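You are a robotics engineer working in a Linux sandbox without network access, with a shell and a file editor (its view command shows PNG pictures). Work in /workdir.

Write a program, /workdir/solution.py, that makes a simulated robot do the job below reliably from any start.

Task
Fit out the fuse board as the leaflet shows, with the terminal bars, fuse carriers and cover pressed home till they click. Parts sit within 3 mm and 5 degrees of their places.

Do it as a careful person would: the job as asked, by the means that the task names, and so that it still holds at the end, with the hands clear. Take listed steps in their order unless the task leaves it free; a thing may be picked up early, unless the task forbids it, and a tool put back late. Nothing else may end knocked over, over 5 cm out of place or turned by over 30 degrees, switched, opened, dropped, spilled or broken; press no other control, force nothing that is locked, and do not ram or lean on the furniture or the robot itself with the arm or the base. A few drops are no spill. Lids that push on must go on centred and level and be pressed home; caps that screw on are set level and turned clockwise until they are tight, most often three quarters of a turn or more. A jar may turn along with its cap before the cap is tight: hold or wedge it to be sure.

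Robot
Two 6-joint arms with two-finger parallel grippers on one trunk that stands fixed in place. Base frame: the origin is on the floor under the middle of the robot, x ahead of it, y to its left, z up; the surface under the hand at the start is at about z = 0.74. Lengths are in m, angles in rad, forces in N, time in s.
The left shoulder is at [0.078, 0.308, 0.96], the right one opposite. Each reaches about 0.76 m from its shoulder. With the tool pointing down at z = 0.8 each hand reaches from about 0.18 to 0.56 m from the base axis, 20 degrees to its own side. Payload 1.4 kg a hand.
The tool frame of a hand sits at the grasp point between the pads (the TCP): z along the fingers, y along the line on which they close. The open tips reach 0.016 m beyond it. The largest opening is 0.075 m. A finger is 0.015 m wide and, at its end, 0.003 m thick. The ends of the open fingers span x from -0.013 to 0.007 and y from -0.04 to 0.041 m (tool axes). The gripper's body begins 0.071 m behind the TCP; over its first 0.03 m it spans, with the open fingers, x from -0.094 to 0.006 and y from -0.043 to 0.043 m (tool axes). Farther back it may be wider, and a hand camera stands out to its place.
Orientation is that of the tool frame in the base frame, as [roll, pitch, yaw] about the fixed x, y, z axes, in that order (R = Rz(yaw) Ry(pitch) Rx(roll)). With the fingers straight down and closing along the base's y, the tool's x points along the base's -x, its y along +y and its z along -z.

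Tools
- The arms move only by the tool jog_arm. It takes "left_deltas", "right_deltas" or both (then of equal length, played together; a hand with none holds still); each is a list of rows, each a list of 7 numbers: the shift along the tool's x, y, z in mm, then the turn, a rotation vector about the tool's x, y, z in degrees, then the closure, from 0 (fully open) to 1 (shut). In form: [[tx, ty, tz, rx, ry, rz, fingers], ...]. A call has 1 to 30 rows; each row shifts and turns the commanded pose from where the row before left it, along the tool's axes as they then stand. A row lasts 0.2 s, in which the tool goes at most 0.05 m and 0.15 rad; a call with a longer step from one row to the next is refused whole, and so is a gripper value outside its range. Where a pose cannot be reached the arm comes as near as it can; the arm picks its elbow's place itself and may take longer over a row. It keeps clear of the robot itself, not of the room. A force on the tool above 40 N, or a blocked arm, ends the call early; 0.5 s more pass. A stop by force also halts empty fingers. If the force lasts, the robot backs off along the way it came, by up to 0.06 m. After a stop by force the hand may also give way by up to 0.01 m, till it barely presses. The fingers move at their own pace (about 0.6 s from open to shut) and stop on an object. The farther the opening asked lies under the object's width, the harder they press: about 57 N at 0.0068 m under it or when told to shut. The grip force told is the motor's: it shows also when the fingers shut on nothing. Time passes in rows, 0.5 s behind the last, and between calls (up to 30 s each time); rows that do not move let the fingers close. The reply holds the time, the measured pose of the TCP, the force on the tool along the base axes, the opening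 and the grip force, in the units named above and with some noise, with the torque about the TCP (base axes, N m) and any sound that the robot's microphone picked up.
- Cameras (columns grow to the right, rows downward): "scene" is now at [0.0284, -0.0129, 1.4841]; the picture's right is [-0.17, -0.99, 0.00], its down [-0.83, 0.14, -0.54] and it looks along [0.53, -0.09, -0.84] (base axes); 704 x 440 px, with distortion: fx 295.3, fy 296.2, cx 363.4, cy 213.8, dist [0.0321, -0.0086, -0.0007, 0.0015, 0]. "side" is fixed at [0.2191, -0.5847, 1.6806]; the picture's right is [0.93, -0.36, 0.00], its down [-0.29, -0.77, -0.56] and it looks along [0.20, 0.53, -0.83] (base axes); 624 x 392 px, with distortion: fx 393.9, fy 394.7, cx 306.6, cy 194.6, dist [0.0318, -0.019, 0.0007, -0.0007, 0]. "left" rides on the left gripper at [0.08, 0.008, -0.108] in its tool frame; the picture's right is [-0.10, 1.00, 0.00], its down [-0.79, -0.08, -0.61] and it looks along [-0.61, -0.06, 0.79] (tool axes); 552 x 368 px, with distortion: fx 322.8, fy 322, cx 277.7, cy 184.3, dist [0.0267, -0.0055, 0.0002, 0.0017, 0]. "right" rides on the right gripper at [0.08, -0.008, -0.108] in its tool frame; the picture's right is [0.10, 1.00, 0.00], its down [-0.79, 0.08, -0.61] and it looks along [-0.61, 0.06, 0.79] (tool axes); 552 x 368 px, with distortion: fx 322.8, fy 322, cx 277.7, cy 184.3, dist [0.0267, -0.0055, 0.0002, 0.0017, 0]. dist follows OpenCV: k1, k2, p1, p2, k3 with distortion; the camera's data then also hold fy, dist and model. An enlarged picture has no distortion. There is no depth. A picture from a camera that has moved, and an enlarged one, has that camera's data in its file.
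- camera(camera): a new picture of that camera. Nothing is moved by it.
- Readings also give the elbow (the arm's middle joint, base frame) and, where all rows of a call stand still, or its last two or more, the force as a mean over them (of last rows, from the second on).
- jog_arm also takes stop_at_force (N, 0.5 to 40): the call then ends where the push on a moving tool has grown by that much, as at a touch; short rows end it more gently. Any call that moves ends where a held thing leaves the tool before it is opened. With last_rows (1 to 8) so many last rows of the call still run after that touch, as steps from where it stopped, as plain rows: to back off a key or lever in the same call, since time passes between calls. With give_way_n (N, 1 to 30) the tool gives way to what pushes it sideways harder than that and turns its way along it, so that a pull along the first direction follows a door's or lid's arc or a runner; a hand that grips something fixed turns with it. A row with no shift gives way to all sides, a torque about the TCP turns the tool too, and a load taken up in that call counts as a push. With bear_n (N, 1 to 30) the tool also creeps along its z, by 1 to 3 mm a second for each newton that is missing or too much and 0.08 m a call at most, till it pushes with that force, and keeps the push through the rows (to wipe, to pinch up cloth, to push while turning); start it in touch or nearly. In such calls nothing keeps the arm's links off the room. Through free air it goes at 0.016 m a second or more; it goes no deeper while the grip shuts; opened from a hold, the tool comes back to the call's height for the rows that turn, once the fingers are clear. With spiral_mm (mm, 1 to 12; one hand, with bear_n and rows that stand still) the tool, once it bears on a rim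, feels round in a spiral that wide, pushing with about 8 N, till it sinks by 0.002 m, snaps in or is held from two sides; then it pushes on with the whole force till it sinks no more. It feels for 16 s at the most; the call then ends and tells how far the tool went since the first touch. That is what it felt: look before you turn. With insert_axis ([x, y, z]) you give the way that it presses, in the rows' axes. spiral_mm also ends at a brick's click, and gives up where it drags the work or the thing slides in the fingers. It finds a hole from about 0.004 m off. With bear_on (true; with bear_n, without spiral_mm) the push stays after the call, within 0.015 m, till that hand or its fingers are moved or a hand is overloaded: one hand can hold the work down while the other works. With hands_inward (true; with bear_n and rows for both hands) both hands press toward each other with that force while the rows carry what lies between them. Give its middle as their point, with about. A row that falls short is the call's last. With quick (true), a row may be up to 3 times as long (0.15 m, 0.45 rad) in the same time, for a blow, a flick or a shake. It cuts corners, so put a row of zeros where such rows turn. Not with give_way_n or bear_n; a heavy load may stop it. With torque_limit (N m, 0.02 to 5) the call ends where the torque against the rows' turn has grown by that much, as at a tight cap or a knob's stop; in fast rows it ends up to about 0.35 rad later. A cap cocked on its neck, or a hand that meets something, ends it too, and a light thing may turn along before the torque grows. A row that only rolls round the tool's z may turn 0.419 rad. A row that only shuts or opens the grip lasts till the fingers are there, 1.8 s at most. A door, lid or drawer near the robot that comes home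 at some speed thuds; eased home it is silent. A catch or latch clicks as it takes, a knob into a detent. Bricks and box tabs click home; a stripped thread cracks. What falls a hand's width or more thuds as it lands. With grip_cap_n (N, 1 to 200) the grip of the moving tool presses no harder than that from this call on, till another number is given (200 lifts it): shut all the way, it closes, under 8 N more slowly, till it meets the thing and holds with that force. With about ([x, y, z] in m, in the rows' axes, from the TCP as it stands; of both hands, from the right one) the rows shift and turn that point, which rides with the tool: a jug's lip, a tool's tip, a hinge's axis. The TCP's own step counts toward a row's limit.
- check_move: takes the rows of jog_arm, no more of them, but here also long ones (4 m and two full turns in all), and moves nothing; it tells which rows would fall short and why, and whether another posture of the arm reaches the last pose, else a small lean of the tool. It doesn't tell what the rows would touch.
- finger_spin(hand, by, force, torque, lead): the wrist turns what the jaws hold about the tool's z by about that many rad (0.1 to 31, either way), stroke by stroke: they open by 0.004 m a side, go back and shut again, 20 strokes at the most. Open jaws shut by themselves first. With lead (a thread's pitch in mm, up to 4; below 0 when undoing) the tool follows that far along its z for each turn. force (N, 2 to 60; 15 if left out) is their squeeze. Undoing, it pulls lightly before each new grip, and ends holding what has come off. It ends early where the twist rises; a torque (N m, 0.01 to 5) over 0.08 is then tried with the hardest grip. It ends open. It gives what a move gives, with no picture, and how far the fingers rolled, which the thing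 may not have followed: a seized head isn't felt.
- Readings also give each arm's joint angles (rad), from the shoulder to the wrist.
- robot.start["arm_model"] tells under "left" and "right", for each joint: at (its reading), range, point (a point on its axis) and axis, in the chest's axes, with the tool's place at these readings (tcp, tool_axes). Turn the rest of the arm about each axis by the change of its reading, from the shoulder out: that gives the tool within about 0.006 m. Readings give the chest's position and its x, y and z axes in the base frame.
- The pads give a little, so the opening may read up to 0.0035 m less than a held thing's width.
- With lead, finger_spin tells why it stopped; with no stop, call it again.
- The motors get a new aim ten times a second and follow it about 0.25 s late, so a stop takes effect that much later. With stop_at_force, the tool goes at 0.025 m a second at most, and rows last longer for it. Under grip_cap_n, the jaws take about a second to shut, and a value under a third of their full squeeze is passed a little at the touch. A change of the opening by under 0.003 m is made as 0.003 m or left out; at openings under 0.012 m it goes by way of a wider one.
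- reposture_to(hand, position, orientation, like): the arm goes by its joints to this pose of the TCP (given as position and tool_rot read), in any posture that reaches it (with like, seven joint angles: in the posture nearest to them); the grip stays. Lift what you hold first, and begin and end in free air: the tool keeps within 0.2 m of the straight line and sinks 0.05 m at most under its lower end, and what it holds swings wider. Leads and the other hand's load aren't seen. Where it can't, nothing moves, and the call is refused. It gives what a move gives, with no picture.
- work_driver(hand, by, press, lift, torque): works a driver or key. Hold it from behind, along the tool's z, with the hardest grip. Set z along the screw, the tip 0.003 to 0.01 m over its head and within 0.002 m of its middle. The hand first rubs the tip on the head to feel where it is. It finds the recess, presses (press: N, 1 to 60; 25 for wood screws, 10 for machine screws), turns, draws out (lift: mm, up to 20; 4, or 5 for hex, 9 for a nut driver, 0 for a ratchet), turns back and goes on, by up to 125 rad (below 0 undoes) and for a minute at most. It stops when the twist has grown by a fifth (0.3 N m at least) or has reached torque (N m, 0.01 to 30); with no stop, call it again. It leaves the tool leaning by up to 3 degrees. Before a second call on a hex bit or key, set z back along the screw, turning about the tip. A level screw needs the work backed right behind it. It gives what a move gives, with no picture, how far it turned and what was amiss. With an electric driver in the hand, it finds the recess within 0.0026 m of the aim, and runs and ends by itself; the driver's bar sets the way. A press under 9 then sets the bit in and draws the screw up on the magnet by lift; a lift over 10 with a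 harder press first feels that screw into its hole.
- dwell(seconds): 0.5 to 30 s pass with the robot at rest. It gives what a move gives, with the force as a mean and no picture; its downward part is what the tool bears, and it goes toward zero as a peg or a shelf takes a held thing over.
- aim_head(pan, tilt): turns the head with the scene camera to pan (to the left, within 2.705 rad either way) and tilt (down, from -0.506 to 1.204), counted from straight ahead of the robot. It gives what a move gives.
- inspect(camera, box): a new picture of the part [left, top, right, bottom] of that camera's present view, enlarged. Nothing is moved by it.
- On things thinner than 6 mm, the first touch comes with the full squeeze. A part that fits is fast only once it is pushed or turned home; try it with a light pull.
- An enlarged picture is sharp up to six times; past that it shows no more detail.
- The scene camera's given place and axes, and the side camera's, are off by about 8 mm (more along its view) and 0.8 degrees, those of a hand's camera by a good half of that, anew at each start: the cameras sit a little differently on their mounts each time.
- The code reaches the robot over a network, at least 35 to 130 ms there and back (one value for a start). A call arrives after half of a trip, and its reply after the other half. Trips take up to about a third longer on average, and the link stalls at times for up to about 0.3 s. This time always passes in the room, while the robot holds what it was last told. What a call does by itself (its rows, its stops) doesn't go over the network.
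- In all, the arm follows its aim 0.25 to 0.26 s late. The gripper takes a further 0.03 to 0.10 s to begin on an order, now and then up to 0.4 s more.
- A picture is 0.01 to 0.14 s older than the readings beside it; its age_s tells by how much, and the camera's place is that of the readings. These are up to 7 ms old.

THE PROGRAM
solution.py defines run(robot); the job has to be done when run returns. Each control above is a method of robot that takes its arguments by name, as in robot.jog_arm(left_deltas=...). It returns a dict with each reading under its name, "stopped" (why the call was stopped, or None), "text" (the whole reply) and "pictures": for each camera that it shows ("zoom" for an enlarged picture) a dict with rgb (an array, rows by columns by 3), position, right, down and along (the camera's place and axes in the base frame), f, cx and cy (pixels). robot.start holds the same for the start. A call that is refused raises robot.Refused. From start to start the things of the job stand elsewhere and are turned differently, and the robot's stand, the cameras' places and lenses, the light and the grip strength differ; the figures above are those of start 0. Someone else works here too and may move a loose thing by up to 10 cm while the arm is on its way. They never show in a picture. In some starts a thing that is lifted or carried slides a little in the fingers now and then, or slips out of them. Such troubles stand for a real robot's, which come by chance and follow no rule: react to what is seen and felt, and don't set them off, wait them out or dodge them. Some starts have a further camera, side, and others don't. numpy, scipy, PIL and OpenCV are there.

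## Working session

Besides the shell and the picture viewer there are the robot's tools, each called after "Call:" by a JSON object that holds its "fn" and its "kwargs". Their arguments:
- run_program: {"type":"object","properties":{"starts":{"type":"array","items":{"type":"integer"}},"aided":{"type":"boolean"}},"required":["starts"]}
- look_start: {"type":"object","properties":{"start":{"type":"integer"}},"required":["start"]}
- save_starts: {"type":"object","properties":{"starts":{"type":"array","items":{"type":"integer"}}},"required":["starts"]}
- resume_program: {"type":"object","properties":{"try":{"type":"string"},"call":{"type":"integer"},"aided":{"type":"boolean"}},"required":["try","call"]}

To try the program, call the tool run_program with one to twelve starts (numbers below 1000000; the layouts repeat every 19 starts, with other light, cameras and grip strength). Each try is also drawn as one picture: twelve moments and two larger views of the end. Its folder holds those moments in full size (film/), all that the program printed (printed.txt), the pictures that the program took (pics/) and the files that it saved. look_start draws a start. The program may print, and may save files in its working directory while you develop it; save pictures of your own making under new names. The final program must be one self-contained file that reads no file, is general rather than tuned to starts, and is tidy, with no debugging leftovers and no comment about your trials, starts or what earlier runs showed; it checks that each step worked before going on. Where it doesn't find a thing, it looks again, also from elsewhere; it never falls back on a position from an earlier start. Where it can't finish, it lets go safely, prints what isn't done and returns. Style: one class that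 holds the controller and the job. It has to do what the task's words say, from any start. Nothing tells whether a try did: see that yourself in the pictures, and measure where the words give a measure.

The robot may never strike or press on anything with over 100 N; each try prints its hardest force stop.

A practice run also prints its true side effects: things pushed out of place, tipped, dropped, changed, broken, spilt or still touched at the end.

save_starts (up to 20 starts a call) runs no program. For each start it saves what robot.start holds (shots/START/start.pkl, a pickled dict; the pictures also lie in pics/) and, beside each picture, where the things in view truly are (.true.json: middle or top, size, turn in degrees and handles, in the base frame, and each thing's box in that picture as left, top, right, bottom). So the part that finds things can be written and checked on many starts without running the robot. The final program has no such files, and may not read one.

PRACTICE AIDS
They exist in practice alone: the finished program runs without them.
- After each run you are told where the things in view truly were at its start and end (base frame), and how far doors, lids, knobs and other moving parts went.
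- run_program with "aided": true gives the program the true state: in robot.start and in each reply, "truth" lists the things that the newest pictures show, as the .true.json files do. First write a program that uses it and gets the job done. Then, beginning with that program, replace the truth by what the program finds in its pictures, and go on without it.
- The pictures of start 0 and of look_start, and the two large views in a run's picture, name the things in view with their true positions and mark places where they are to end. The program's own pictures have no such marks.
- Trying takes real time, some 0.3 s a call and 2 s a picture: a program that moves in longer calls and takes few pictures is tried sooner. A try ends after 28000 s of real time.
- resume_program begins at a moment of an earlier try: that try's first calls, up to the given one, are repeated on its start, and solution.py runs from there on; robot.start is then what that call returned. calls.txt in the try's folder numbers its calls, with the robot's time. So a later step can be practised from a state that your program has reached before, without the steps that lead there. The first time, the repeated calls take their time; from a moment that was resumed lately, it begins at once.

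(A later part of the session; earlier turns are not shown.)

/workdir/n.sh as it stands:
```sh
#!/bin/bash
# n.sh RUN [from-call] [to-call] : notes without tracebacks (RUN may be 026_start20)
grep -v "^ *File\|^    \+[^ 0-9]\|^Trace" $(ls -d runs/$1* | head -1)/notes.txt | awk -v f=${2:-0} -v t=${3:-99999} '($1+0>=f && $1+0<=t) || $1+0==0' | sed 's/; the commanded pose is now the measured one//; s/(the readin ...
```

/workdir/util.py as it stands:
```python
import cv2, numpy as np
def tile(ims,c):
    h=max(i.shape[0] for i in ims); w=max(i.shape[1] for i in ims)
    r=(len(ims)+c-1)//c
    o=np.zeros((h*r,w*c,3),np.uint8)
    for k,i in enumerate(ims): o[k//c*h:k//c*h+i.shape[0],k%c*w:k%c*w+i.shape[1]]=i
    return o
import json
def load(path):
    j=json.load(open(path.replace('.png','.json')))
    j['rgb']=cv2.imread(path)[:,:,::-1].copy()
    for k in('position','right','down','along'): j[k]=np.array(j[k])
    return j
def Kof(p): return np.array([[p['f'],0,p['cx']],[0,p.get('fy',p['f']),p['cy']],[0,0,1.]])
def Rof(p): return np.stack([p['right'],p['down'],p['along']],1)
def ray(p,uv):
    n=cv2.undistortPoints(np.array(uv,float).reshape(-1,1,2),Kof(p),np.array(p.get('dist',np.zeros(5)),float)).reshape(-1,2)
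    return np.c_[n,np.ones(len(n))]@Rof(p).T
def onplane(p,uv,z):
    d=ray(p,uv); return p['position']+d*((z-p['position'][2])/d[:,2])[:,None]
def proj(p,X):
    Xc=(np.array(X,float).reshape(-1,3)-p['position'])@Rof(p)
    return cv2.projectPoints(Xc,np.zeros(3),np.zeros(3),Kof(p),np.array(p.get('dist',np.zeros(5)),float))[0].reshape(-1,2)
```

Call:
{"fn": "run_program", "kwargs": {"starts": [110,123,18]}}

```text
start 110: the program ran to its end; ended at 2180 s after 1001 calls; force stops 0; side effects: none; picture: runs/051_start110/film.png
truly, at the start (base frame, m): green fuse shield middle [0.382, 0.214, 0.747], turned -57.0 degrees; red fuse shield middle [0.558, 0.336, 0.747], turned -68.0 degrees; white fuse shield middle [0.47, 0.29, 0.747], turned -62.0 degrees; blue fuse shield middle [0.463, 0.224, 0.747], turned -97.0 degrees; red fuse shield middle [0.589, 0.283, 0.747], turned -75.0 degrees; yellow fuse shield middle [0.374, 0.329, 0.747], turned -116.0 degrees; white fuse shield middle [0.514, 0.42, 0.747], turned -113.0 degrees; blue fuse shield middle [0.556, 0.227, 0.747], turned -71.0 degrees; green fuse carrier middle [0.34, -0.331, 0.767], turned -118.0 degrees; red fuse carrier middle [0.413, -0.193, 0.767], turned -118.0 degrees; white fuse carrier middle [0.459, -0.277, 0.767], turned -118.0 degrees; blue fuse carrier middle [0.364, -0.285, 0.767], turned -118.0 degrees; red fuse carrier middle [0.41, -0.368, 0.767], turned -118.0 degrees; yellow fuse carrier middle [0.484, -0.231, 0.767], turned -118.0 degrees; white fuse carrier middle [0.389, -0.239, 0.767], turned -118.0 degrees; blue fuse carrier middle [0.435, -0.322, 0.767], turned -118.0 degrees
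truly, at the end (base frame, m): green fuse shield middle [0.528, 0.128, 0.788], turned -90.0 degrees; red fuse shield middle [0.528, 0.1, 0.788], turned -90.0 degrees; white fuse shield middle [0.528, 0.072, 0.788], turned -90.0 degrees; blue fuse shield middle [0.528, -0.068, 0.788], turned -90.0 degrees; red fuse shield middle [0.528, 0.016, 0.788], turned -90.0 degrees; yellow fuse shield middle [0.528, -0.012, 0.788], turned -90.0 degrees; white fuse shield middle [0.528, -0.04, 0.788], turned -90.0 degrees; blue fuse shield middle [0.528, 0.044, 0.788], turned -90.0 degrees; green fuse carrier middle [0.528, 0.129, 0.797], turned -90.0 degrees; red fuse carrier middle [0.528, 0.099, 0.796], turned -91.0 degrees; white fuse carrier middle [0.528, -0.039, 0.796], turned -90.0 degrees; blue fuse carrier middle [0.528, 0.045, 0.796], turned -90.0 degrees; red fuse carrier middle [0.528, 0.017, 0.796], turned -90.0 degrees; yellow fuse carrier middle [0.528, -0.011, 0.796], turned -90.0 degrees; white fuse carrier middle [0.528, 0.072, 0.796], turned -90.0 degrees; blue fuse carrier middle [0.528, -0.067, 0.796], turned -90.0 degrees
terminal bar 1: the left arm was stopped: stopped in row 7 (left hand): the held thing left the tool; the commanded pose is now the measured one
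red carrier of way 5: the right arm was stopped: stopped in row 7 (right hand): the held thing left the tool; the commanded pose is now the measured one
red carrier of way 5: the red carrier is not where it was
red carrier of way 5: the red carrier cannot be got at
The fuse board is fitted out.

start 123: the program ran to its end; ended at 1592 s after 791 calls; force stops 0; side effects: none; picture: runs/051_start123/film.png
truly, at the start (base frame, m): green fuse shield middle [0.437, 0.285, 0.747], turned -84.0 degrees; red fuse shield middle [0.592, 0.341, 0.747], turned -78.0 degrees; white fuse shield middle [0.405, 0.413, 0.747], turned -85.0 degrees; blue fuse shield middle [0.407, 0.146, 0.747], turned -99.0 degrees; red fuse shield middle [0.469, 0.234, 0.747], turned -77.0 degrees; yellow fuse shield middle [0.463, 0.34, 0.747], turned -76.0 degrees; white fuse shield middle [0.519, 0.441, 0.747], turned -78.0 degrees; blue fuse shield middle [0.573, 0.229, 0.747], turned -104.0 degrees; green fuse carrier middle [0.398, -0.415, 0.767], turned -103.0 degrees; red fuse carrier middle [0.433, -0.263, 0.767], turned -103.0 degrees; white fuse carrier middle [0.499, -0.332, 0.767], turned -103.0 degrees; blue fuse carrier middle [0.41, -0.365, 0.767], turned -103.0 degrees; red fuse carrier middle [0.476, -0.433, 0.767], turned -103.0 degrees; yellow fuse carrier middle [0.511, -0.281, 0.767], turned -103.0 degrees; white fuse carrier middle [0.421, -0.314, 0.767], turned -103.0 degrees; blue fuse carrier middle [0.488, -0.382, 0.767], turned -103.0 degrees
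truly, at the end (base frame, m): green fuse shield middle [0.528, 0.128, 0.788], turned -90.0 degrees; red fuse shield middle [0.528, 0.016, 0.788], turned -90.0 degrees; white fuse shield middle [0.528, -0.04, 0.788], turned -90.0 degrees; blue fuse shield middle [0.528, -0.068, 0.788], turned -90.0 degrees; red fuse shield middle [0.528, 0.1, 0.788], turned -90.0 degrees; yellow fuse shield middle [0.528, -0.012, 0.788], turned -90.0 degrees; white fuse shield middle [0.528, 0.072, 0.788], turned -90.0 degrees; blue fuse shield middle [0.528, 0.044, 0.788], turned -90.0 degrees; green fuse carrier middle [0.528, 0.129, 0.797], turned -90.0 degrees; red fuse carrier middle [0.528, 0.101, 0.796], turned -90.0 degrees; white fuse carrier middle [0.528, 0.073, 0.797], turned -90.0 degrees; blue fuse carrier middle [0.528, 0.045, 0.796], turned -90.0 degrees; red fuse carrier middle [0.528, 0.017, 0.797], turned -90.0 degrees; yellow fuse carrier middle [0.528, -0.011, 0.796], turned -90.0 degrees; white fuse carrier middle [0.528, -0.04, 0.796], turned -90.0 degrees; blue fuse carrier middle [0.528, -0.068, 0.796], turned -90.0 degrees
terminal bar 2: the fingers missed the brass bar
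cover: the cover does not click
The fuse board is fitted out.

start 18: the program ran to its end; ended at 1411 s after 680 calls; force stops 0; side effects: none; picture: runs/051_start18/film.png
truly, at the start (base frame, m): green fuse shield middle [0.395, 0.204, 0.747], turned -76.0 degrees; red fuse shield middle [0.551, 0.335, 0.747], turned -84.0 degrees; white fuse shield middle [0.439, 0.407, 0.747], turned -110.0 degrees; blue fuse shield middle [0.458, 0.26, 0.747], turned -74.0 degrees; red fuse shield middle [0.538, 0.288, 0.747], turned -104.0 degrees; yellow fuse shield middle [0.46, 0.317, 0.747], turned -102.0 degrees; white fuse shield middle [0.539, 0.418, 0.747], turned -83.0 degrees; blue fuse shield middle [0.504, 0.214, 0.747], turned -86.0 degrees; green fuse carrier middle [0.46, -0.389, 0.767], turned -84.0 degrees; red fuse carrier middle [0.445, -0.234, 0.767], turned -84.0 degrees; white fuse carrier middle [0.53, -0.278, 0.767], turned -84.0 degrees; blue fuse carrier middle [0.455, -0.337, 0.767], turned -84.0 degrees; red fuse carrier middle [0.54, -0.381, 0.767], turned -84.0 degrees; yellow fuse carrier middle [0.525, -0.226, 0.767], turned -84.0 degrees; white fuse carrier middle [0.45, -0.285, 0.767], turned -84.0 degrees; blue fuse carrier middle [0.535, -0.329, 0.767], turned -84.0 degrees
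truly, at the end (base frame, m): green fuse shield middle [0.528, 0.128, 0.788], turned -90.0 degrees; red fuse shield middle [0.528, 0.016, 0.788], turned -90.0 degrees; white fuse shield middle [0.528, -0.04, 0.788], turned -90.0 degrees; blue fuse shield middle [0.528, 0.044, 0.788], turned -90.0 degrees; red fuse shield middle [0.528, 0.1, 0.788], turned -90.0 degrees; yellow fuse shield middle [0.528, -0.012, 0.788], turned -90.0 degrees; white fuse shield middle [0.528, 0.072, 0.788], turned -90.0 degrees; blue fuse shield middle [0.528, -0.068, 0.788], turned -90.0 degrees; green fuse carrier middle [0.528, 0.129, 0.797], turned -90.0 degrees; red fuse carrier middle [0.528, 0.101, 0.796], turned -90.0 degrees; white fuse carrier middle [0.528, -0.039, 0.796], turned -90.0 degrees; blue fuse carrier middle [0.528, 0.045, 0.796], turned -91.0 degrees; red fuse carrier middle [0.528, 0.017, 0.796], turned -90.0 degrees; yellow fuse carrier middle [0.528, -0.011, 0.796], turned -91.0 degrees; white fuse carrier middle [0.528, 0.073, 0.796], turned -90.0 degrees; blue fuse carrier middle [0.528, -0.067, 0.796], turned -90.0 degrees
terminal bar 2: the fingers do not get down beside the brass bar
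The fuse board is fitted out.
```

```bash
cd /workdir; grep -n "MISHAP\|mishap\|== move\|== drag" runs/051_*/notes.txt runs/048_*/notes.txt | cut -c1-260
```

```text
runs/051_start110/notes.txt:14:  43    86 == move [562.8 -292.0 740.0] [0.0 0.0 1.0] right (0, 0, 0) 24.00 80.19 to [360.0 -60.0 740.0] [0.0 0.0 1.0] [-0.0 0.0 -1.0] [0.0 0.0 -1.0]
runs/051_start110/notes.txt:33:  77   168 MISHAP the left arm was stopped: stopped in row 7 (left hand): the held thing left the tool; the commanded pose is now the measured one
runs/051_start110/notes.txt:69: 126   286 == move [672.5 -403.5 740.0] [0.0 0.0 1.0] right (48, 0, 20) 32.00 110.23 to [360.0 -60.0 740.0] [0.0 0.0 1.0] [0.5 -0.5 -0.7] [0.5 -0.5 -0.7]
runs/051_start110/notes.txt:435: 558  1127 MISHAP the right arm was stopped: stopped in row 7 (right hand): the held thing left the tool; the commanded pose is now the measured one
runs/051_start110/notes.txt:441: 566  1143 == move [407.2 -366.8 775.5] [1.0 0.0 0.0] right (1, 0, 225) 60.00 29.64 to [360.0 -60.0 758.0] [0.0 0.0 1.0] [0.3 0.6 -0.7] [0.6 -0.4 -0.7]
runs/051_start110/notes.txt:454: 591  1199 == move [365.6 -63.1 750.0] [-1.0 0.0 0.0] left (1, 180, 225) 60.00 14.64 to [360.0 -60.0 758.0] [0.0 0.0 1.0] [0.6 -0.3 -0.7] [0.6 0.4 -0.7]
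runs/051_start110/notes.txt:467: 617  1266 == move [369.5 -59.1 760.0] [0.0 0.0 -1.0] left (0, 0, 315) 34.00 76.64 to [355.0 111.3 763.0] [0.0 1.0 0.0] [0.4 -0.6 -0.7] [0.4 0.6 -0.7]
runs/051_start110/notes.txt:469: 621  1290 MISHAP the red carrier is not where it was
runs/051_start110/notes.txt:475: 630  1312 == move [369.5 -59.1 760.0] [0.0 0.0 -1.0] right (0, 180, 35) 34.00 77.18 to [355.0 -68.7 763.0] [0.0 1.0 0.0] [0.3 -0.5 -0.8] [0.4 0.7 -0.6]
runs/051_start110/notes.txt:488: 656  1371 == move [356.0 -67.1 763.0] [0.0 -1.0 0.0] right (0, 180, 225) 34.00 14.64 to [360.0 -60.0 758.0] [0.0 0.0 1.0] [0.4 0.6 -0.7] [0.6 -0.4 -0.7]
runs/051_start110/notes.txt:501: 681  1436 == move [366.9 -62.4 760.0] [0.0 0.0 -1.0] right (0, 0, 35) 34.00 77.18 to [355.0 -68.7 763.0] [0.0 -1.0 0.0] [0.5 -0.3 -0.8] [0.4 0.7 -0.6]
runs/051_start110/notes.txt:515: 707  1503 == move [353.1 -69.1 763.0] [0.0 1.0 0.0] right (0, 0, 225) 34.00 14.64 to [360.0 -60.0 758.0] [0.0 0.0 1.0] [0.4 0.6 -0.7] [0.6 -0.4 -0.7]
runs/051_start110/notes.txt:530: 734  1571 == move [366.6 -63.4 760.0] [0.0 0.0 -1.0] right (0, 180, 35) 34.00 77.18 to [355.0 -68.7 763.0] [0.0 1.0 0.0] [0.5 -0.3 -0.8] [0.4 0.7 -0.6]
runs/051_start110/notes.txt:543: 759  1638 == move [352.3 -67.6 763.0] [0.0 -1.0 0.0] right (0, 180, 225) 34.00 14.64 to [360.0 -60.0 758.0] [0.0 0.0 1.0] [0.4 0.6 -0.7] [0.6 -0.4 -0.7]
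runs/051_start110/notes.txt:556: 784  1702 == move [367.6 -62.0 760.0] [0.0 0.0 -1.0] right (0, 0, 35) 34.00 77.18 to [355.0 -68.7 763.0] [0.0 -1.0 0.0] [0.5 -0.3 -0.8] [0.4 0.7 -0.6]
runs/051_start110/notes.txt:569: 809  1766 == move [351.9 -69.8 763.0] [0.0 1.0 0.0] right (0, 0, 225) 34.00 14.64 to [360.0 -60.0 758.0] [0.0 0.0 1.0] [0.4 0.6 -0.7] [0.6 -0.4 -0.7]
runs/051_start110/notes.txt:582: 834  1830 MISHAP the red carrier cannot be got at
runs/051_start110/notes.txt:690: 949  2068 == move [707.5 297.3 740.0] [0.0 0.0 1.0] left (52, 0, 0) 74.50 63.13 to [470.0 300.0 740.0] [0.0 0.0 1.0] [0.8 -0.2 -0.6] [0.6 -0.6 -0.6]
runs/051_start123/notes.txt:14:  43    85 == move [634.1 -162.5 740.0] [0.0 0.0 1.0] right (40, -8, 0) 24.00 95.69 to [360.0 -60.0 740.0] [0.0 0.0 1.0] [0.3 0.6 -0.8] [0.5 0.5 -0.8]
runs/051_start123/notes.txt:55: 105   230 == move [700.2 -341.4 740.0] [0.0 0.0 1.0] right (48, 0, -50) 64.00 129.63 to [360.0 -120.0 740.0] [0.0 0.0 1.0] [0.7 0.2 -0.7] [0.5 -0.5 -0.7]
runs/051_start123/notes.txt:62: 118   264 MISHAP the fingers missed the brass bar
runs/051_start123/notes.txt:74: 130   294 == move [706.1 -336.8 740.0] [0.0 0.0 1.0] right (48, -8, 0) 24.00 109.83 to [360.0 -120.0 740.0] [0.0 0.0 1.0] [0.7 0.3 -0.7] [0.5 -0.5 -0.7]
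runs/051_start123/notes.txt:596: 699  1410 == move [671.3 305.7 740.0] [0.0 0.0 1.0] left (40, 0, 0) 74.50 53.54 to [470.0 300.0 740.0] [0.0 0.0 1.0] [0.6 -0.1 -0.8] [-0.0 -0.6 -0.8]
runs/051_start123/notes.txt:648: 766  1542 MISHAP the cover does not click
runs/051_start18/notes.txt:14:  43    87 == move [690.3 -155.8 740.0] [0.0 0.0 1.0] right (40, -20, 0) 28.00 113.00 to [360.0 -60.0 740.0] [0.0 0.0 1.0] [0.5 0.5 -0.7] [0.5 0.5 -0.8]
runs/051_start18/notes.txt:63: 110   247 == move [714.0 -329.5 740.0] [0.0 0.0 1.0] right (48, 0, 50) 64.00 161.81 to [360.0 -120.0 740.0] [0.0 0.0 1.0] [0.7 -0.3 -0.7] [0.0 0.7 -0.7]
runs/051_start18/notes.txt:71: 123   282 MISHAP the fingers do not get down beside the brass bar
runs/051_start18/notes.txt:77: 132   310 == move [713.7 -328.9 740.0] [0.0 0.0 1.0] right (48, 14, 20) 30.00 164.88 to [360.0 -120.0 740.0] [0.0 0.0 1.0] [0.6 -0.5 -0.6] [0.0 0.7 -0.7]
runs/048_start107/notes.txt:14:  43    90 == move [590.5 -286.1 740.0] [0.0 0.0 1.0] right (0, 0, 0) 24.00 70.47 to [360.0 -120.0 740.0] [0.0 0.0 1.0] [-0.0 -0.0 -1.0] [0.0 0.0 -1.0]
runs/048_start107/notes.txt:242: 309   609 MISHAP the yellow shield is not where it was
runs/048_start107/notes.txt:526: 644  1266 == move [767.4 319.7 740.0] [0.0 0.0 1.0] left (60, 0, 0) 74.50 66.44 to [470.0 300.0 740.0] [0.0 0.0 1.0] [0.9 -0.1 -0.5] [0.6 -0.6 -0.5]
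runs/048_start108/notes.txt:14:  43    89 == move [607.5 -250.6 740.0] [0.0 0.0 1.0] right (0, -8, 0) 24.00 76.10 to [360.0 -120.0 740.0] [0.0 0.0 1.0] [0.1 0.0 -1.0] [0.0 0.0 -1.0]
runs/048_start108/notes.txt:509: 614  1174 == move [704.9 309.1 740.0] [0.0 0.0 1.0] left (40, 0, 0) 74.50 54.55 to [470.0 300.0 740.0] [0.0 0.0 1.0] [0.6 -0.0 -0.8] [0.5 -0.5 -0.8]
runs/048_start109/notes.txt:14:  43    88 == move [664.3 -241.1 740.0] [0.0 0.0 1.0] right (0, 20, 0) 26.00 106.82 to [360.0 -60.0 740.0] [0.0 0.0 1.0] [0.3 -0.0 -0.9] [0.0 0.0 -1.0]
runs/048_start109/notes.txt:68: 113   257 == move [662.9 -401.6 740.0] [0.0 0.0 1.0] right (40, 14, 0) 26.00 111.69 to [405.0 -120.0 740.0] [0.0 0.0 1.0] [0.3 -0.6 -0.7] [0.0 0.6 -0.8]
runs/048_start109/notes.txt:77: 128   293 MISHAP the fingers missed the brass bar
runs/048_start109/notes.txt:83: 136   317 == move [696.0 -473.6 740.0] [0.0 0.0 1.0] right (48, 20, 0) 28.00 111.12 to [405.0 -120.0 740.0] [0.0 0.0 1.0] [0.4 -0.7 -0.6] [0.0 0.7 -0.7]
runs/048_start109/notes.txt:513: 632  1261 == move [720.6 274.0 740.0] [0.0 0.0 1.0] left (52, 0, 0) 74.50 62.25 to [470.0 300.0 740.0] [0.0 0.0 1.0] [0.7 -0.3 -0.6] [0.6 -0.6 -0.6]
runs/048_start110/notes.txt:15:  46   101 == move [562.8 -291.9 740.0] [0.0 0.0 1.0] right (0, 0, 0) 24.00 70.59 to [360.0 -60.0 740.0] [0.0 0.0 1.0] [-0.0 0.0 -1.0] [0.0 0.0 -1.0]
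runs/048_start110/notes.txt:22:  56   126 MISHAP the right arm was stopped: stopped in row 1 (right hand): the held thing left the tool; the commanded pose is now the measured one
runs/048_start110/notes.txt:29:  67   165 == move [562.4 -291.2 740.0] [0.0 0.0 1.0] right (10, 0, 0) 24.00 85.57 to [360.0 -60.0 740.0] [0.0 0.0 1.0] [-0.0 0.2 -1.0] [0.1 0.1 -1.0]
runs/048_start110/notes.txt:31:  70   174 MISHAP the brass bar is not where it was
runs/048_start110/notes.txt:38:  81   211 == move [591.9 -249.1 740.0] [0.0 0.0 1.0] right (0, -8, 0) 24.00 82.33 to [360.0 -60.0 740.0] [0.0 0.0 1.0] [0.1 0.0 -1.0] [0.0 0.0 -1.0]
runs/048_start110/notes.txt:43:  86   224 MISHAP the brass bar is not where it was
runs/048_start110/notes.txt:52:  98   264 == move [672.2 -403.3 740.0] [0.0 0.0 1.0] right (44, 0, 20) 30.00 108.22 to [360.0 -60.0 740.0] [0.0 0.0 1.0] [0.5 -0.5 -0.7] [0.5 0.5 -0.7]
runs/048_start110/notes.txt:90: 157   402 == move [410.0 -274.0 770.5] [1.0 0.0 0.0] right (2, 0, 235) 28.00 101.81 to [363.5 -53.9 780.0] [0.0 -1.0 0.0] [0.3 0.5 -0.8] [0.7 -0.4 -0.6]
runs/048_start110/notes.txt:92: 163   420 MISHAP the brass bar is not where it was
runs/048_start110/notes.txt:99: 174   455 == move [591.8 -249.1 740.0] [0.0 0.0 1.0] right (0, -8, 0) 24.00 64.63 to [360.0 -60.0 740.0] [0.0 0.0 1.0] [0.1 0.0 -1.0] [-0.0 0.0 -1.0]
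runs/048_start110/notes.txt:104: 179   466 MISHAP the brass bar is not where it was
runs/048_start110/notes.txt:113: 191   507 == move [410.6 -273.4 770.5] [-1.0 0.0 0.0] right (2, 0, 55) 28.00 136.51 to [363.5 -53.9 780.0] [0.0 1.0 0.0] [0.3 0.5 -0.8] [0.7 -0.4 -0.6]
runs/048_start110/notes.txt:115: 194   515 MISHAP the brass bar is not where it was
runs/048_start110/notes.txt:122: 205   551 == move [592.3 -249.3 740.0] [0.0 0.0 1.0] right (10, -8, 0) 24.00 79.64 to [360.0 -60.0 740.0] [0.0 0.0 1.0] [0.1 0.2 -1.0] [-0.1 0.1 -1.0]
runs/048_start110/notes.txt:343: 446   994 MISHAP the white shield cannot be got at
runs/048_start110/notes.txt:348: 458  1028 MISHAP the white shield cannot be got at
runs/048_start110/notes.txt:354: 470  1064 MISHAP the white shield cannot be got at
runs/048_start110/notes.txt:359: 480  1094 MISHAP the white shield cannot be got at
runs/048_start110/notes.txt:365: 492  1130 MISHAP the white shield cannot be got at
runs/048_start110/notes.txt:370: 502  1161 MISHAP the white shield cannot be got at
runs/048_start110/notes.txt:375: 512  1192 MISHAP the white shield cannot be got at
runs/048_start111/notes.txt:14:  43    92 == move [718.2 -242.0 740.0] [0.0 0.0 1.0] right (48, 0, 50) 64.00 113.48 to [360.0 -60.0 740.0] [0.0 0.0 1.0] [0.7 -0.1 -0.7] [0.5 0.5 -0.7]
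runs/048_start111/notes.txt:21:  53   119 MISHAP the fingers missed the brass bar
runs/048_start111/notes.txt:27:  62   150 == move [726.0 -239.6 745.0] [-1.0 0.0 0.0] right (2, 180, 225) 28.00 137.89 to [367.0 -120.0 780.0] [0.0 -1.0 0.0] [0.7 -0.2 -0.7] [0.0 0.7 -0.7]
runs/048_start111/notes.txt:76: 133   313 == drag [751.5 -344.6] right [-87.1 22.8 -0.0]
runs/048_start111/notes.txt:84: 150   356 == move [666.6 -330.9 740.0] [0.0 0.0 1.0] right (30, -20, 0) 28.00 107.13 to [405.0 -120.0 740.0] [0.0 0.0 1.0] [0.4 0.4 -0.8] [0.0 0.5 -0.9]
runs/048_start111/notes.txt:541: 686  1402 == move [675.4 361.7 740.0] [0.0 0.0 1.0] left (35, 0, 0) 74.50 48.66 to [470.0 360.0 740.0] [0.0 0.0 1.0] [0.6 0.0 -0.8] [0.6 -0.0 -0.8]
runs/048_start112/notes.txt:14:  43    92 == move [678.8 -250.0 740.0] [0.0 0.0 1.0] right (-15, 20, 0) 26.00 103.65 to [360.0 -120.0 740.0] [0.0 0.0 1.0] [0.4 0.2 -0.9] [-0.2 -0.2 -1.0]
runs/048_start112/notes.txt:52: 103   232 == move [721.2 -352.0 740.0] [0.0 0.0 1.0] right (48, 14, 20) 30.00 144.88 to [405.0 -120.0 740.0] [0.0 0.0 1.0] [0.7 -0.4 -0.6] [0.5 -0.5 -0.7]
runs/048_start112/notes.txt:206: 254   561 MISHAP the red shield is not where it was
runs/048_start112/notes.txt:599: 693  1409 == move [680.3 350.8 740.0] [0.0 0.0 1.0] left (35, 0, 0) 74.50 51.87 to [470.0 360.0 740.0] [0.0 0.0 1.0] [0.6 0.1 -0.8] [0.6 -0.0 -0.8]
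runs/048_start113/notes.txt:14:  43    91 == move [687.6 -172.7 740.0] [0.0 0.0 1.0] right (40, -20, 0) 28.00 112.67 to [360.0 -60.0 740.0] [0.0 0.0 1.0] [0.5 0.5 -0.7] [0.5 0.5 -0.8]
runs/048_start113/notes.txt:51: 102   233 == move [708.8 -346.4 740.0] [0.0 0.0 1.0] right (48, 0, 50) 64.00 158.65 to [360.0 -120.0 740.0] [0.0 0.0 1.0] [0.7 -0.3 -0.7] [0.0 0.7 -0.7]
runs/048_start113/notes.txt:59: 116   268 MISHAP the fingers do not get down beside the brass bar
runs/048_start113/notes.txt:65: 125   294 == move [708.7 -345.9 740.0] [0.0 0.0 1.0] right (48, 0, 50) 64.00 185.29 to [360.0 -120.0 740.0] [0.0 0.0 1.0] [0.7 -0.3 -0.7] [0.0 0.7 -0.7]
runs/048_start113/notes.txt:73: 135   319 MISHAP the fingers do not get down beside the brass bar
runs/048_start113/notes.txt:79: 143   344 == move [708.7 -345.9 740.0] [0.0 0.0 1.0] right (48, 14, 20) 30.00 180.02 to [360.0 -120.0 740.0] [0.0 0.0 1.0] [0.5 -0.5 -0.6] [0.0 0.7 -0.7]
runs/048_start113/notes.txt:717: 810  1624 MISHAP the cover does not click
runs/048_start114/notes.txt:14:  43    86 == move [612.8 -393.3 740.0] [0.0 0.0 1.0] right (0, 14, 0) 24.00 94.18 to [360.0 -60.0 740.0] [0.0 0.0 1.0] [0.2 -0.1 -1.0] [0.0 0.0 -1.0]
runs/048_start114/notes.txt:52: 103   229 == move [645.8 -182.9 740.0] [0.0 0.0 1.0] right (44, 0, -50) 60.00 125.40 to [360.0 -120.0 740.0] [0.0 0.0 1.0] [0.5 0.5 -0.7] [0.5 -0.5 -0.7]
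runs/048_start114/notes.txt:492: 625  1222 == move [713.1 310.0 740.0] [0.0 0.0 1.0] left (56, 0, 0) 74.50 62.95 to [470.0 360.0 740.0] [0.0 0.0 1.0] [0.8 0.3 -0.6] [0.8 -0.0 -0.6]
runs/048_start115/notes.txt:14:  43    87 == move [639.3 -245.1 740.0] [0.0 0.0 1.0] right (-10, 14, 0) 26.00 80.79 to [360.0 -60.0 740.0] [0.0 0.0 1.0] [0.3 0.1 -1.0] [-0.1 -0.1 -1.0]
runs/048_start115/notes.txt:53: 105   230 == drag [779.4 -273.3] right [-120.0 1.6 0.0]
runs/048_start115/notes.txt:61: 122   271 == move [657.2 -274.8 740.0] [0.0 0.0 1.0] right (10, -20, 0) 26.00 94.94 to [360.0 -120.0 740.0] [0.0 0.0 1.0] [0.3 0.2 -0.9] [0.0 0.2 -1.0]
runs/048_start118/notes.txt:14:  43    85 == move [649.3 -216.2 740.0] [0.0 0.0 1.0] right (30, -14, 0) 26.00 115.87 to [360.0 -60.0 740.0] [0.0 0.0 1.0] [0.4 0.3 -0.8] [0.4 0.4 -0.9]
runs/048_start118/notes.txt:52: 101   226 == move [667.1 -397.8 740.0] [0.0 0.0 1.0] right (44, -14, -20) 28.00 131.50 to [360.0 -120.0 740.0] [0.0 0.0 1.0] [0.6 0.4 -0.7] [0.0 0.7 -0.7]
runs/048_start118/notes.txt:532: 659  1262 == move [764.2 240.4 740.0] [0.0 0.0 1.0] left (68, 0, 0) 74.50 75.77 to [470.0 300.0 740.0] [0.0 0.0 1.0] [0.9 -0.2 -0.4] [0.7 0.7 -0.4]
runs/048_start118/notes.txt:539: 670  1288 MISHAP the brown cover is not where it was
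runs/048_start118/notes.txt:546: 687  1323 == move [662.0 -311.6 740.0] [0.0 0.0 1.0] right (40, 0, 0) 74.50 51.79 to [360.0 -60.0 740.0] [0.0 0.0 1.0] [0.6 -0.0 -0.8] [0.6 0.0 -0.8]
runs/048_start118/notes.txt:548: 691  1332 MISHAP the brown cover is not where it was
runs/048_start118/notes.txt:552: 698  1344 == move [764.2 240.4 740.0] [0.0 0.0 1.0] left (68, 0, 0) 74.50 115.79 to [470.0 300.0 740.0] [0.0 0.0 1.0] [0.9 -0.2 -0.4] [0.7 0.7 -0.4]
runs/048_start123/notes.txt:14:  43    90 == move [634.4 -162.4 740.0] [0.0 0.0 1.0] right (40, 0, -20) 30.00 97.11 to [360.0 -60.0 740.0] [0.0 0.0 1.0] [0.4 0.5 -0.8] [0.5 0.5 -0.8]
runs/048_start123/notes.txt:25:  68   158 MISHAP the brass bar is not where it was
runs/048_start123/notes.txt:35:  79   189 == move [700.6 -341.5 740.0] [0.0 0.0 1.0] right (48, 0, -50) 64.00 120.31 to [360.0 0.0 740.0] [0.0 0.0 1.0] [0.7 0.2 -0.7] [0.5 0.5 -0.7]
runs/048_start123/notes.txt:42:  90   215 MISHAP the fingers missed the brass bar
runs/048_start123/notes.txt:56: 103   245 == move [707.2 -340.7 740.0] [0.0 0.0 1.0] right (48, -14, 0) 26.00 119.93 to [360.0 0.0 740.0] [0.0 0.0 1.0] [0.7 0.3 -0.6] [0.5 0.5 -0.7]
runs/048_start123/notes.txt:92: 161   382 MISHAP the brass bar cannot be got at
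runs/048_start123/notes.txt:102: 172   412 MISHAP the brass bar cannot be got at
runs/048_start123/notes.txt:110: 179   433 MISHAP the brass bar cannot be got at
runs/048_start123/notes.txt:122: 188   456 MISHAP the brass bar cannot be got at
runs/048_start123/notes.txt:132: 195   476 MISHAP the brass bar cannot be got at
runs/048_start123/notes.txt:142: 204   498 MISHAP the brass bar cannot be got at
runs/048_start123/notes.txt:152: 212   518 MISHAP the brass bar cannot be got at
runs/048_start124/notes.txt:14:  43    88 == move [638.2 -318.0 740.0] [0.0 0.0 1.0] right (0, 14, 0) 24.00 95.55 to [360.0 -60.0 740.0] [0.0 0.0 1.0] [0.2 -0.0 -1.0] [0.0 0.0 -1.0]
runs/048_start124/notes.txt:54: 105   232 == move [670.4 -176.3 740.0] [0.0 0.0 1.0] right (48, 0, -20) 32.00 119.99 to [360.0 -60.0 740.0] [0.0 0.0 1.0] [0.4 0.6 -0.7] [0.5 -0.5 -0.7]
runs/048_start124/notes.txt:549: 675  1302 == move [671.7 356.5 740.0] [0.0 0.0 1.0] left (40, 0, 0) 74.50 51.74 to [360.0 120.0 740.0] [0.0 0.0 1.0] [0.6 -0.0 -0.8] [0.6 0.0 -0.8]
```

View /workdir/runs/051_start110/film.png

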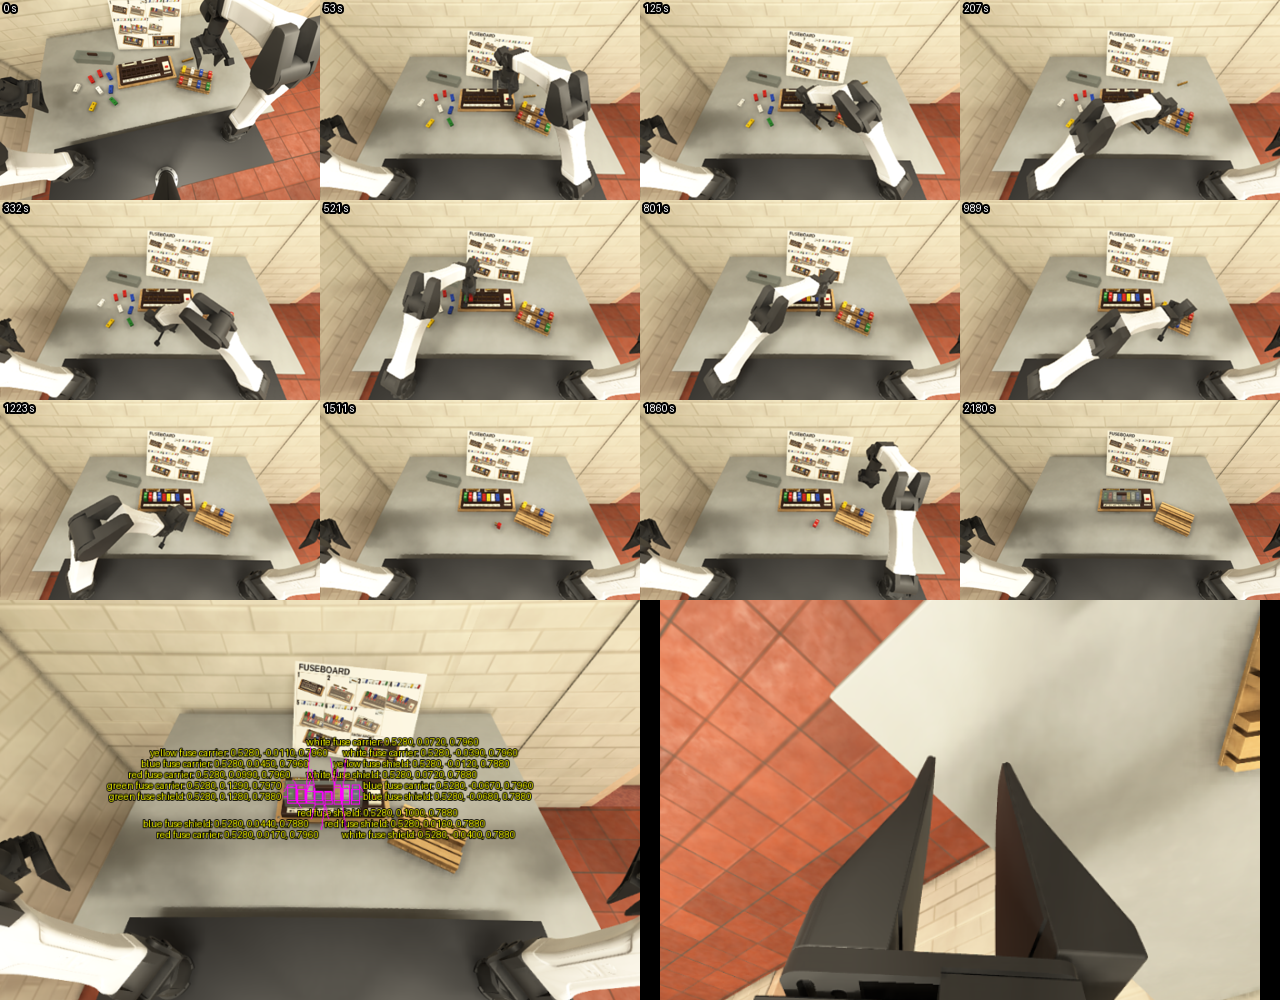

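```bash
cd /workdir; ./n.sh 051_start110 545 900 | grep -v "settle\|bear" | head -150; cat show.py | head -60
```

```text
 545  1103 TEXT heard: snap
 546  1105 eased [1.7 0.6 -0.2]
 549  1110 checkpoint
 549  1110 == red carrier of way 5 right 30 0 0 34.00 21.78 tilt 0.00
 552  1117 loose 0.80 1.00 [-1.8 -4.8 -1.0 -0.1 0.0 0.1]
 554  1120 loose 0.71 0.97 [-0.5 -0.7 -0.3 -0.2 0.0 -0.1]
 556  1125 gripped [0.3 0.5 1.8] 19.10
 557  1126 TEXT stopped in row 7 (right hand): the held thing left the tool
 558  1127 MISHAP the right arm was stopped: stopped in row 7 (right hand): the held thing left the tool
 564  1134 stock 4 [('carrier', 'red')]
 565  1134 examined carrier red [406.8 -381.7 760.0] 0.62 True | -0.48 t180 | -0.20 t0 | -0.16 t90 | -0.46 t90
 565  1134   fallen 0.48 True [402.5 -375.6 775.5] [1.0 0.0 0.0] 62.10
 565  1134 survey 5
 566  1143 checkpoint
 566  1143 == move [407.2 -366.8 775.5] [1.0 0.0 0.0] right (1, 0, 225) 60.00 29.64 to [360.0 -60.0 758.0] [0.0 0.0 1.0] [0.3 0.6 -0.7] [0.6 -0.4 -0.7]
 569  1154 loose 0.76 0.82 [1.8 -2.3 0.4 0.0 0.1 0.3]
 571  1156 loose 0.60 0.80 [0.6 0.1 0.3 0.0 0.1 0.2]
 573  1162 gripped [0.8 -0.8 0.9] 45.10
 582  1184 eased [-2.1 -1.4 -5.1]
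 590  1199 stock 4 [('carrier', 'red')]
 591  1199 examined carrier red [353.9 -57.1 760.0] 0.67 True | -0.58 t87 | 1.98 t92 | -0.59 t2 | -0.66 t178
 591  1199   fallen 1.27 True [356.6 -58.7 750.0] [-1.0 0.0 0.0] 153.70
 591  1199 survey 5
 591  1199 == move [365.6 -63.1 750.0] [-1.0 0.0 0.0] left (1, 180, 225) 60.00 14.64 to [360.0 -60.0 758.0] [0.0 0.0 1.0] [0.6 -0.3 -0.7] [0.6 0.4 -0.7]
 596  1223 loose 0.67 1.00 [-2.1 1.7 -0.8 0.0 -0.1 0.1]
 598  1225 loose 0.65 1.00 [0.4 -0.1 0.7 0.0 0.0 -0.1]
 600  1230 gripped [-0.2 -1.1 2.7] 45.10
 608  1251 eased [-0.4 -0.3 -1.0]
 616  1266 stock 4 [('carrier', 'red')]
 617  1266 examined carrier red [365.6 -58.1 760.0] 0.70 True | -0.56 t89 | -0.70 t91 | 0.27 t179 | -0.43 t1
 617  1266   fallen 0.78 True [369.5 -59.1 750.0] [0.0 0.0 -1.0] -149.91
 617  1266 survey 5
 617  1266 == move [369.5 -59.1 760.0] [0.0 0.0 -1.0] left (0, 0, 315) 34.00 76.64 to [355.0 111.3 763.0] [0.0 1.0 0.0] [0.4 -0.6 -0.7] [0.4 0.6 -0.7]
 621  1290 loose 0.51 0.17 [10.1 0.2 -0.0 -0.0 -0.1 -1.5]
 621  1290 MISHAP the red carrier is not where it was
 628  1302 stock 4 [('carrier', 'red')]
 629  1302 examined carrier red [365.6 -58.1 760.0] 0.70 True | -0.69 t91 | -0.55 t89 | -0.43 t1 | 0.27 t179
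 629  1302   fallen 0.53 True [369.5 -59.1 750.0] [0.0 0.0 -1.0] -149.99
 629  1302 survey 5
 630  1312 checkpoint
 630  1312 == move [369.5 -59.1 760.0] [0.0 0.0 -1.0] right (0, 180, 35) 34.00 77.18 to [355.0 -68.7 763.0] [0.0 1.0 0.0] [0.3 -0.5 -0.8] [0.4 0.7 -0.6]
 635  1328 loose 0.70 0.75 [9.5 -6.6 0.8 -0.2 -0.1 0.1]
 637  1331 loose 0.64 0.49 [-1.0 0.5 0.5 -0.0 0.0 -0.1]
 639  1337 gripped [-0.5 0.8 0.8] 18.90
 647  1358 eased [-0.2 0.2 0.3]
 655  1371 stock 4 [('carrier', 'red')]
 656  1371 examined carrier red [356.2 -71.3 760.0] 0.48 True | 1.38 t90 | -0.62 t90 | -0.54 t90 | -0.55 t90
 656  1371   fallen 0.64 True [350.9 -75.7 763.0] [0.0 -1.0 0.0] 149.26
 656  1371 survey 5
 656  1371 == move [356.0 -67.1 763.0] [0.0 -1.0 0.0] right (0, 180, 225) 34.00 14.64 to [360.0 -60.0 758.0] [0.0 0.0 1.0] [0.4 0.6 -0.7] [0.6 -0.4 -0.7]
 660  1393 loose 0.92 1.00 [0.6 0.1 0.3 0.0 -0.2 -0.5]
 662  1395 loose 0.81 1.00 [-0.9 -1.5 -0.6 0.0 -0.3 0.2]
 664  1401 gripped [0.3 0.8 1.3] 19.10
 672  1420 eased [-0.1 -0.8 0.7]
 680  1436 stock 4 [('carrier', 'red')]
 681  1436 examined carrier red [363.3 -61.2 760.0] 0.65 True | -0.40 t0 | -0.16 t180 | -0.69 t90 | -0.62 t90
 681  1436   fallen 0.36 True [366.9 -62.4 750.0] [0.0 0.0 -1.0] 59.98
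 681  1436 survey 5
 681  1436 == move [366.9 -62.4 760.0] [0.0 0.0 -1.0] right (0, 0, 35) 34.00 77.18 to [355.0 -68.7 763.0] [0.0 -1.0 0.0] [0.5 -0.3 -0.8] [0.4 0.7 -0.6]
 685  1460 loose 0.76 0.65 [-4.4 5.5 -0.5 0.1 0.1 -0.1]
 687  1462 loose 0.62 0.49 [0.2 -1.5 0.8 -0.1 -0.0 0.1]
 690  1471 gripped [0.7 0.7 0.7] 18.90
 698  1490 eased [-2.2 -0.6 -2.3]
 706  1503 stock 4 [('carrier', 'red')]
 707  1503 examined carrier red [352.9 -73.2 760.0] 0.48 True | -0.63 t90 | 1.35 t90 | -0.56 t90 | -0.56 t90
 707  1503   fallen 0.64 True [348.0 -77.6 763.0] [0.0 1.0 0.0] -30.87
 707  1503 survey 5
 707  1503 == move [353.1 -69.1 763.0] [0.0 1.0 0.0] right (0, 0, 225) 34.00 14.64 to [360.0 -60.0 758.0] [0.0 0.0 1.0] [0.4 0.6 -0.7] [0.6 -0.4 -0.7]
 711  1525 loose 0.88 1.00 [-0.3 -0.1 0.1 -0.0 0.2 -0.3]
 715  1532 loose 0.81 1.00 [1.0 1.1 -0.4 -0.0 0.3 -0.0]
 717  1538 gripped [-0.7 -0.7 -0.4] 19.10
 725  1556 eased [-1.2 -0.3 0.3]
 733  1571 stock 4 [('carrier', 'red')]
 734  1571 examined carrier red [362.9 -62.4 760.0] 0.65 True | -0.13 t180 | -0.40 t0 | -0.70 t90 | -0.61 t90
 734  1571   fallen 0.36 True [366.6 -63.4 750.0] [0.0 0.0 -1.0] -120.23
 734  1571 survey 5
 734  1571 == move [366.6 -63.4 760.0] [0.0 0.0 -1.0] right (0, 180, 35) 34.00 77.18 to [355.0 -68.7 763.0] [0.0 1.0 0.0] [0.5 -0.3 -0.8] [0.4 0.7 -0.6]
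 738  1596 loose 0.75 0.50 [4.6 -6.9 1.0 -0.1 -0.0 -0.2]
 740  1599 loose 0.66 0.47 [-0.7 2.4 1.1 0.1 0.0 0.1]
 742  1605 gripped [-0.9 0.6 1.2] 18.90
 750  1624 eased [-3.1 -1.1 -2.5]
 758  1638 stock 4 [('carrier', 'red')]
 759  1638 examined carrier red [352.3 -71.6 760.0] 0.48 True | -0.57 t90 | -0.58 t90 | -0.63 t90 | 1.37 t90
 759  1638   fallen 0.64 True [347.3 -76.3 763.0] [0.0 -1.0 0.0] 150.24
 759  1638 survey 5
 759  1638 == move [352.3 -67.6 763.0] [0.0 -1.0 0.0] right (0, 180, 225) 34.00 14.64 to [360.0 -60.0 758.0] [0.0 0.0 1.0] [0.4 0.6 -0.7] [0.6 -0.4 -0.7]
 763  1660 loose 0.89 1.00 [0.8 0.1 0.2 0.1 -0.2 -0.1]
 765  1662 loose 0.80 1.00 [-0.8 -1.1 -0.4 0.0 -0.3 -0.0]
 767  1668 gripped [0.5 -0.2 1.0] 19.10
 775  1687 eased [0.2 0.4 0.6]
 783  1702 stock 4 [('carrier', 'red')]
 784  1702 examined carrier red [363.9 -60.8 760.0] 0.65 True | -0.40 t0 | -0.12 t180 | -0.68 t90 | -0.60 t90
 784  1702   fallen 0.37 True [367.6 -62.0 750.0] [0.0 0.0 -1.0] 59.84
 784  1702 survey 5
 784  1702 == move [367.6 -62.0 760.0] [0.0 0.0 -1.0] right (0, 0, 35) 34.00 77.18 to [355.0 -68.7 763.0] [0.0 -1.0 0.0] [0.5 -0.3 -0.8] [0.4 0.7 -0.6]
 788  1725 loose 0.71 0.67 [-4.0 5.0 -0.5 0.1 0.0 0.2]
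 790  1728 loose 0.59 0.49 [0.1 -0.5 0.6 -0.1 0.0 -0.2]
 792  1734 gripped [-0.1 0.7 1.2] 18.90
 800  1753 eased [-3.3 -1.6 -3.6]
 808  1766 stock 4 [('carrier', 'red')]
 809  1766 examined carrier red [352.1 -73.8 760.0] 0.48 True | -0.55 t89 | -0.56 t91 | -0.62 t90 | 1.36 t90
 809  1766   fallen 0.64 True [346.9 -78.5 763.0] [0.0 1.0 0.0] -29.79
 809  1766 survey 5
 809  1766 == move [351.9 -69.8 763.0] [0.0 1.0 0.0] right (0, 0, 225) 34.00 14.64 to [360.0 -60.0 758.0] [0.0 0.0 1.0] [0.4 0.6 -0.7] [0.6 -0.4 -0.7]
 813  1788 loose 0.88 1.00 [-0.7 -0.1 0.1 -0.0 0.2 -0.3]
 815  1790 loose 0.80 1.00 [0.3 0.6 -0.8 -0.0 0.4 -0.3]
 817  1797 gripped [0.6 0.8 1.7] 19.10
 825  1815 eased [0.5 0.2 1.1]
 833  1830 stock 4 [('carrier', 'red')]
 834  1830 examined carrier red [364.3 -60.8 760.0] 0.65 True | -0.70 t90 | -0.61 t90 | -0.12 t180 | -0.42 t0
 834  1830   fallen 0.37 True [368.2 -62.0 750.0] [0.0 0.0 -1.0] 59.76
 834  1830 survey 5
 834  1830 MISHAP the red carrier cannot be got at
 838  1840 stock 4 [('carrier', 'red')]
 839  1840 examined carrier red [364.3 -60.7 760.0] 0.65 True | -0.13 t180 | -0.42 t0 | -0.72 t90 | -0.61 t90
 839  1840   fallen 0.11 True [368.2 -62.0 750.0] [0.0 0.0 -1.0] -120.23
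 839  1840 survey 4
 842  1856 stock 4 [('carrier', 'red')]
 844  1860 stock 4 [('carrier', 'red')]
 845  1860 examined carrier red [364.1 -64.6 760.0] 0.72 True | -0.38 t180 | 1.53 t0 | -0.58 t90 | -0.21 t90
 845  1860   fallen 0.68 True [360.8 -60.5 768.0] [0.0 0.0 1.0] 60.26
 846  1863 checkpoint
 846  1863 == red carrier of way 5 right 30 0 0 34.00 21.78 tilt 0.00
 849  1871 loose 0.85 0.93 [-0.1 -2.6 -0.5 -0.1 -0.0 -0.6]
 851  1873 loose 0.79 0.91 [-0.3 -1.1 0.4 0.1 -0.1 -0.0]
 854  1880 gripped [0.7 0.7 1.5] 19.10
 859  1889 held 0.76 0.90 [-0.1 0.3 0.6 -0.3 0.0 -0.1]
 859  1889 held 0.82 0.90 [-0.1 0.2 0.6 -0.3 0.1 -0.1]
 859  1889 board 0.85 0.68 [1.6 1.6 0.3 -0.1 -0.1 -0.2] [0.1 0.1 0.2 0.1 0.1 0.0]
 861  1892 held 0.82 0.88 [-0.1 -0.3 0.9 -0.1 -0.2 0.1]
 861  1892 held 0.84 0.89 [-0.1 -0.6 1.1 -0.3 -0.3 0.3]
 861  1892 board 0.88 0.66 [0.4 0.8 -0.3 -0.0 -0.1 -0.1] [0.1 0.1 0.2 0.1 0.1 0.0]
 861  1892 off [-1.8 0.3 22.2]
 869  1910 TEXT heard: snap
 870  1912 eased [1.8 1.7 -0.9]
 873  1918 checkpoint
 873  1918 == yellow carrier of way 6 right 25 0 0 34.00 19.28 tilt 0.00
 876  1922 loose 0.84 0.85 [-1.2 -2.5 -1.1 -0.1 0.0 -0.3]
 878  1925 loose 0.83 0.90 [0.3 -0.2 0.0 -0.2 0.0 -0.0]
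 881  1932 gripped [0.8 0.2 2.3] 18.90
 886  1942 held 0.70 0.74 [-0.1 0.7 1.3 -0.6 0.1 -0.2]
 886  1942 held 0.75 0.68 [-0.0 -0.9 -1.0 -9.5 0.2 -0.4]
 886  1942 board 0.86 0.70 [-0.9 -1.6 0.5 0.0 -0.0 0.1] [0.1 0.1 0.1 0.1 0.1 0.0]
 889  1948 held 0.75 0.78 [-0.1 0.3 1.7 -0.5 -0.1 -0.2]
 889  1948 held 0.83 0.56 [0.1 -3.1 -0.3 -12.4 -0.3 -0.3]
 889  1948 board 0.87 0.63 [-0.6 -1.1 0.6 0.1 -0.1 0.2] [0.1 0.1 0.1 0.1 0.1 0.0]
 889  1948 off [-0.4 -1.8 23.1]
 896  1964 TEXT heard: snap
 897  1966 eased [1.4 0.9 -1.0]
"""python3 show.py RUN call[,call..] [cols] [crop x0,y0,x1,y1] [zoom] [nofit] -> tmp/a.png with the fits drawn"""
import sys,pickle,glob
from main import *
from util import load,tile
def rundir(r): return sorted(glob.glob(f'/workdir/runs/{r}*'))[0]
def picfile(run,call):
    d=rundir(run)
    calls=[int(l.split()[0]) for l in open(d+'/calls.txt') if l.split()[-1]=='inspect']
    files=sorted(glob.glob(d+'/pics/*_zoom.png'),key=lambda f:int(f.split('/')[-1].split('_')[0]))
    return files[calls.index(call)-len(calls)]
def getview(run,f):
    p=load(picfile(run,f['call'])); v=make_view(p); v.raw=p['rgb']; v.free=cv2.imdecode(f['free'],0); return v
def getlog(run):
    L=pickle.load(open(rundir(run)+"/log.pkl","rb"))
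    for f in L.fits:
        for m in [f["model"]]+[o[0] for o in f["others"]]:
            if not hasattr(m,"grooves"): m.grooves=np.zeros((0,3))
    return L
def draw(im,v,model,pose,others,zoom,col):
    o=outline(v,model,pose,others,True)
    for (u,w),c in zip(project(v,apply(pose,o.points)),o.crease):
        u,w=int(round((u+.5)*zoom-.5)),int(round((w+.5)*zoom-.5))
        if 0<=u<im.shape[1] and 0<=w<im.shape[0]: cv2.circle(im,(u,w),int(zoom>1.4),(255,255,0) if c else col,-1)
if __name__=='__main__':
    run=sys.argv[1]; L=getlog(run); ims=[]; zoom=float(sys.argv[5]) if len(sys.argv)>5 else 1
    for c in map(int,sys.argv[2].split(',')):
        im=cv2.resize(cv2.imread(picfile(run,c)),None,fx=zoom,fy=zoom,interpolation=cv2.INTER_CUBIC)
        im=(255*(im/255.)**.7).astype(np.uint8)
        for f in L.fits:
            if f['call']==c and 'nofit' not in sys.argv: draw(im,getview(run,f),f['model'],f['fit'].pose,f['others'],zoom,(255,0,255) if len(f['model'].span)>10 else (0,255,0))
        if len(sys.argv)>4 and ',' in sys.argv[4]:
            x0,y0,x1,y1=[int(int(x)*zoom) for x in sys.argv[4].split(',')]; im=im[y0:y1,x0:x1].copy()
        cv2.putText(im,str(c),(3,14),0,.5,(255,255,255)); ims.append(im)
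    cv2.imwrite('/workdir/tmp/a.png',tile(ims,int(sys.argv[3]) if len(sys.argv)>3 else 3))
```

```bash
cd /workdir; python3 show.py 051_start110 565,591,617,656,681,637,845,687 4 x 0.7 nofit; python3 -c "
import cv2;print(cv2.imread('tmp/a.png').shape)"
```

```text
(618, 1972, 3)
```

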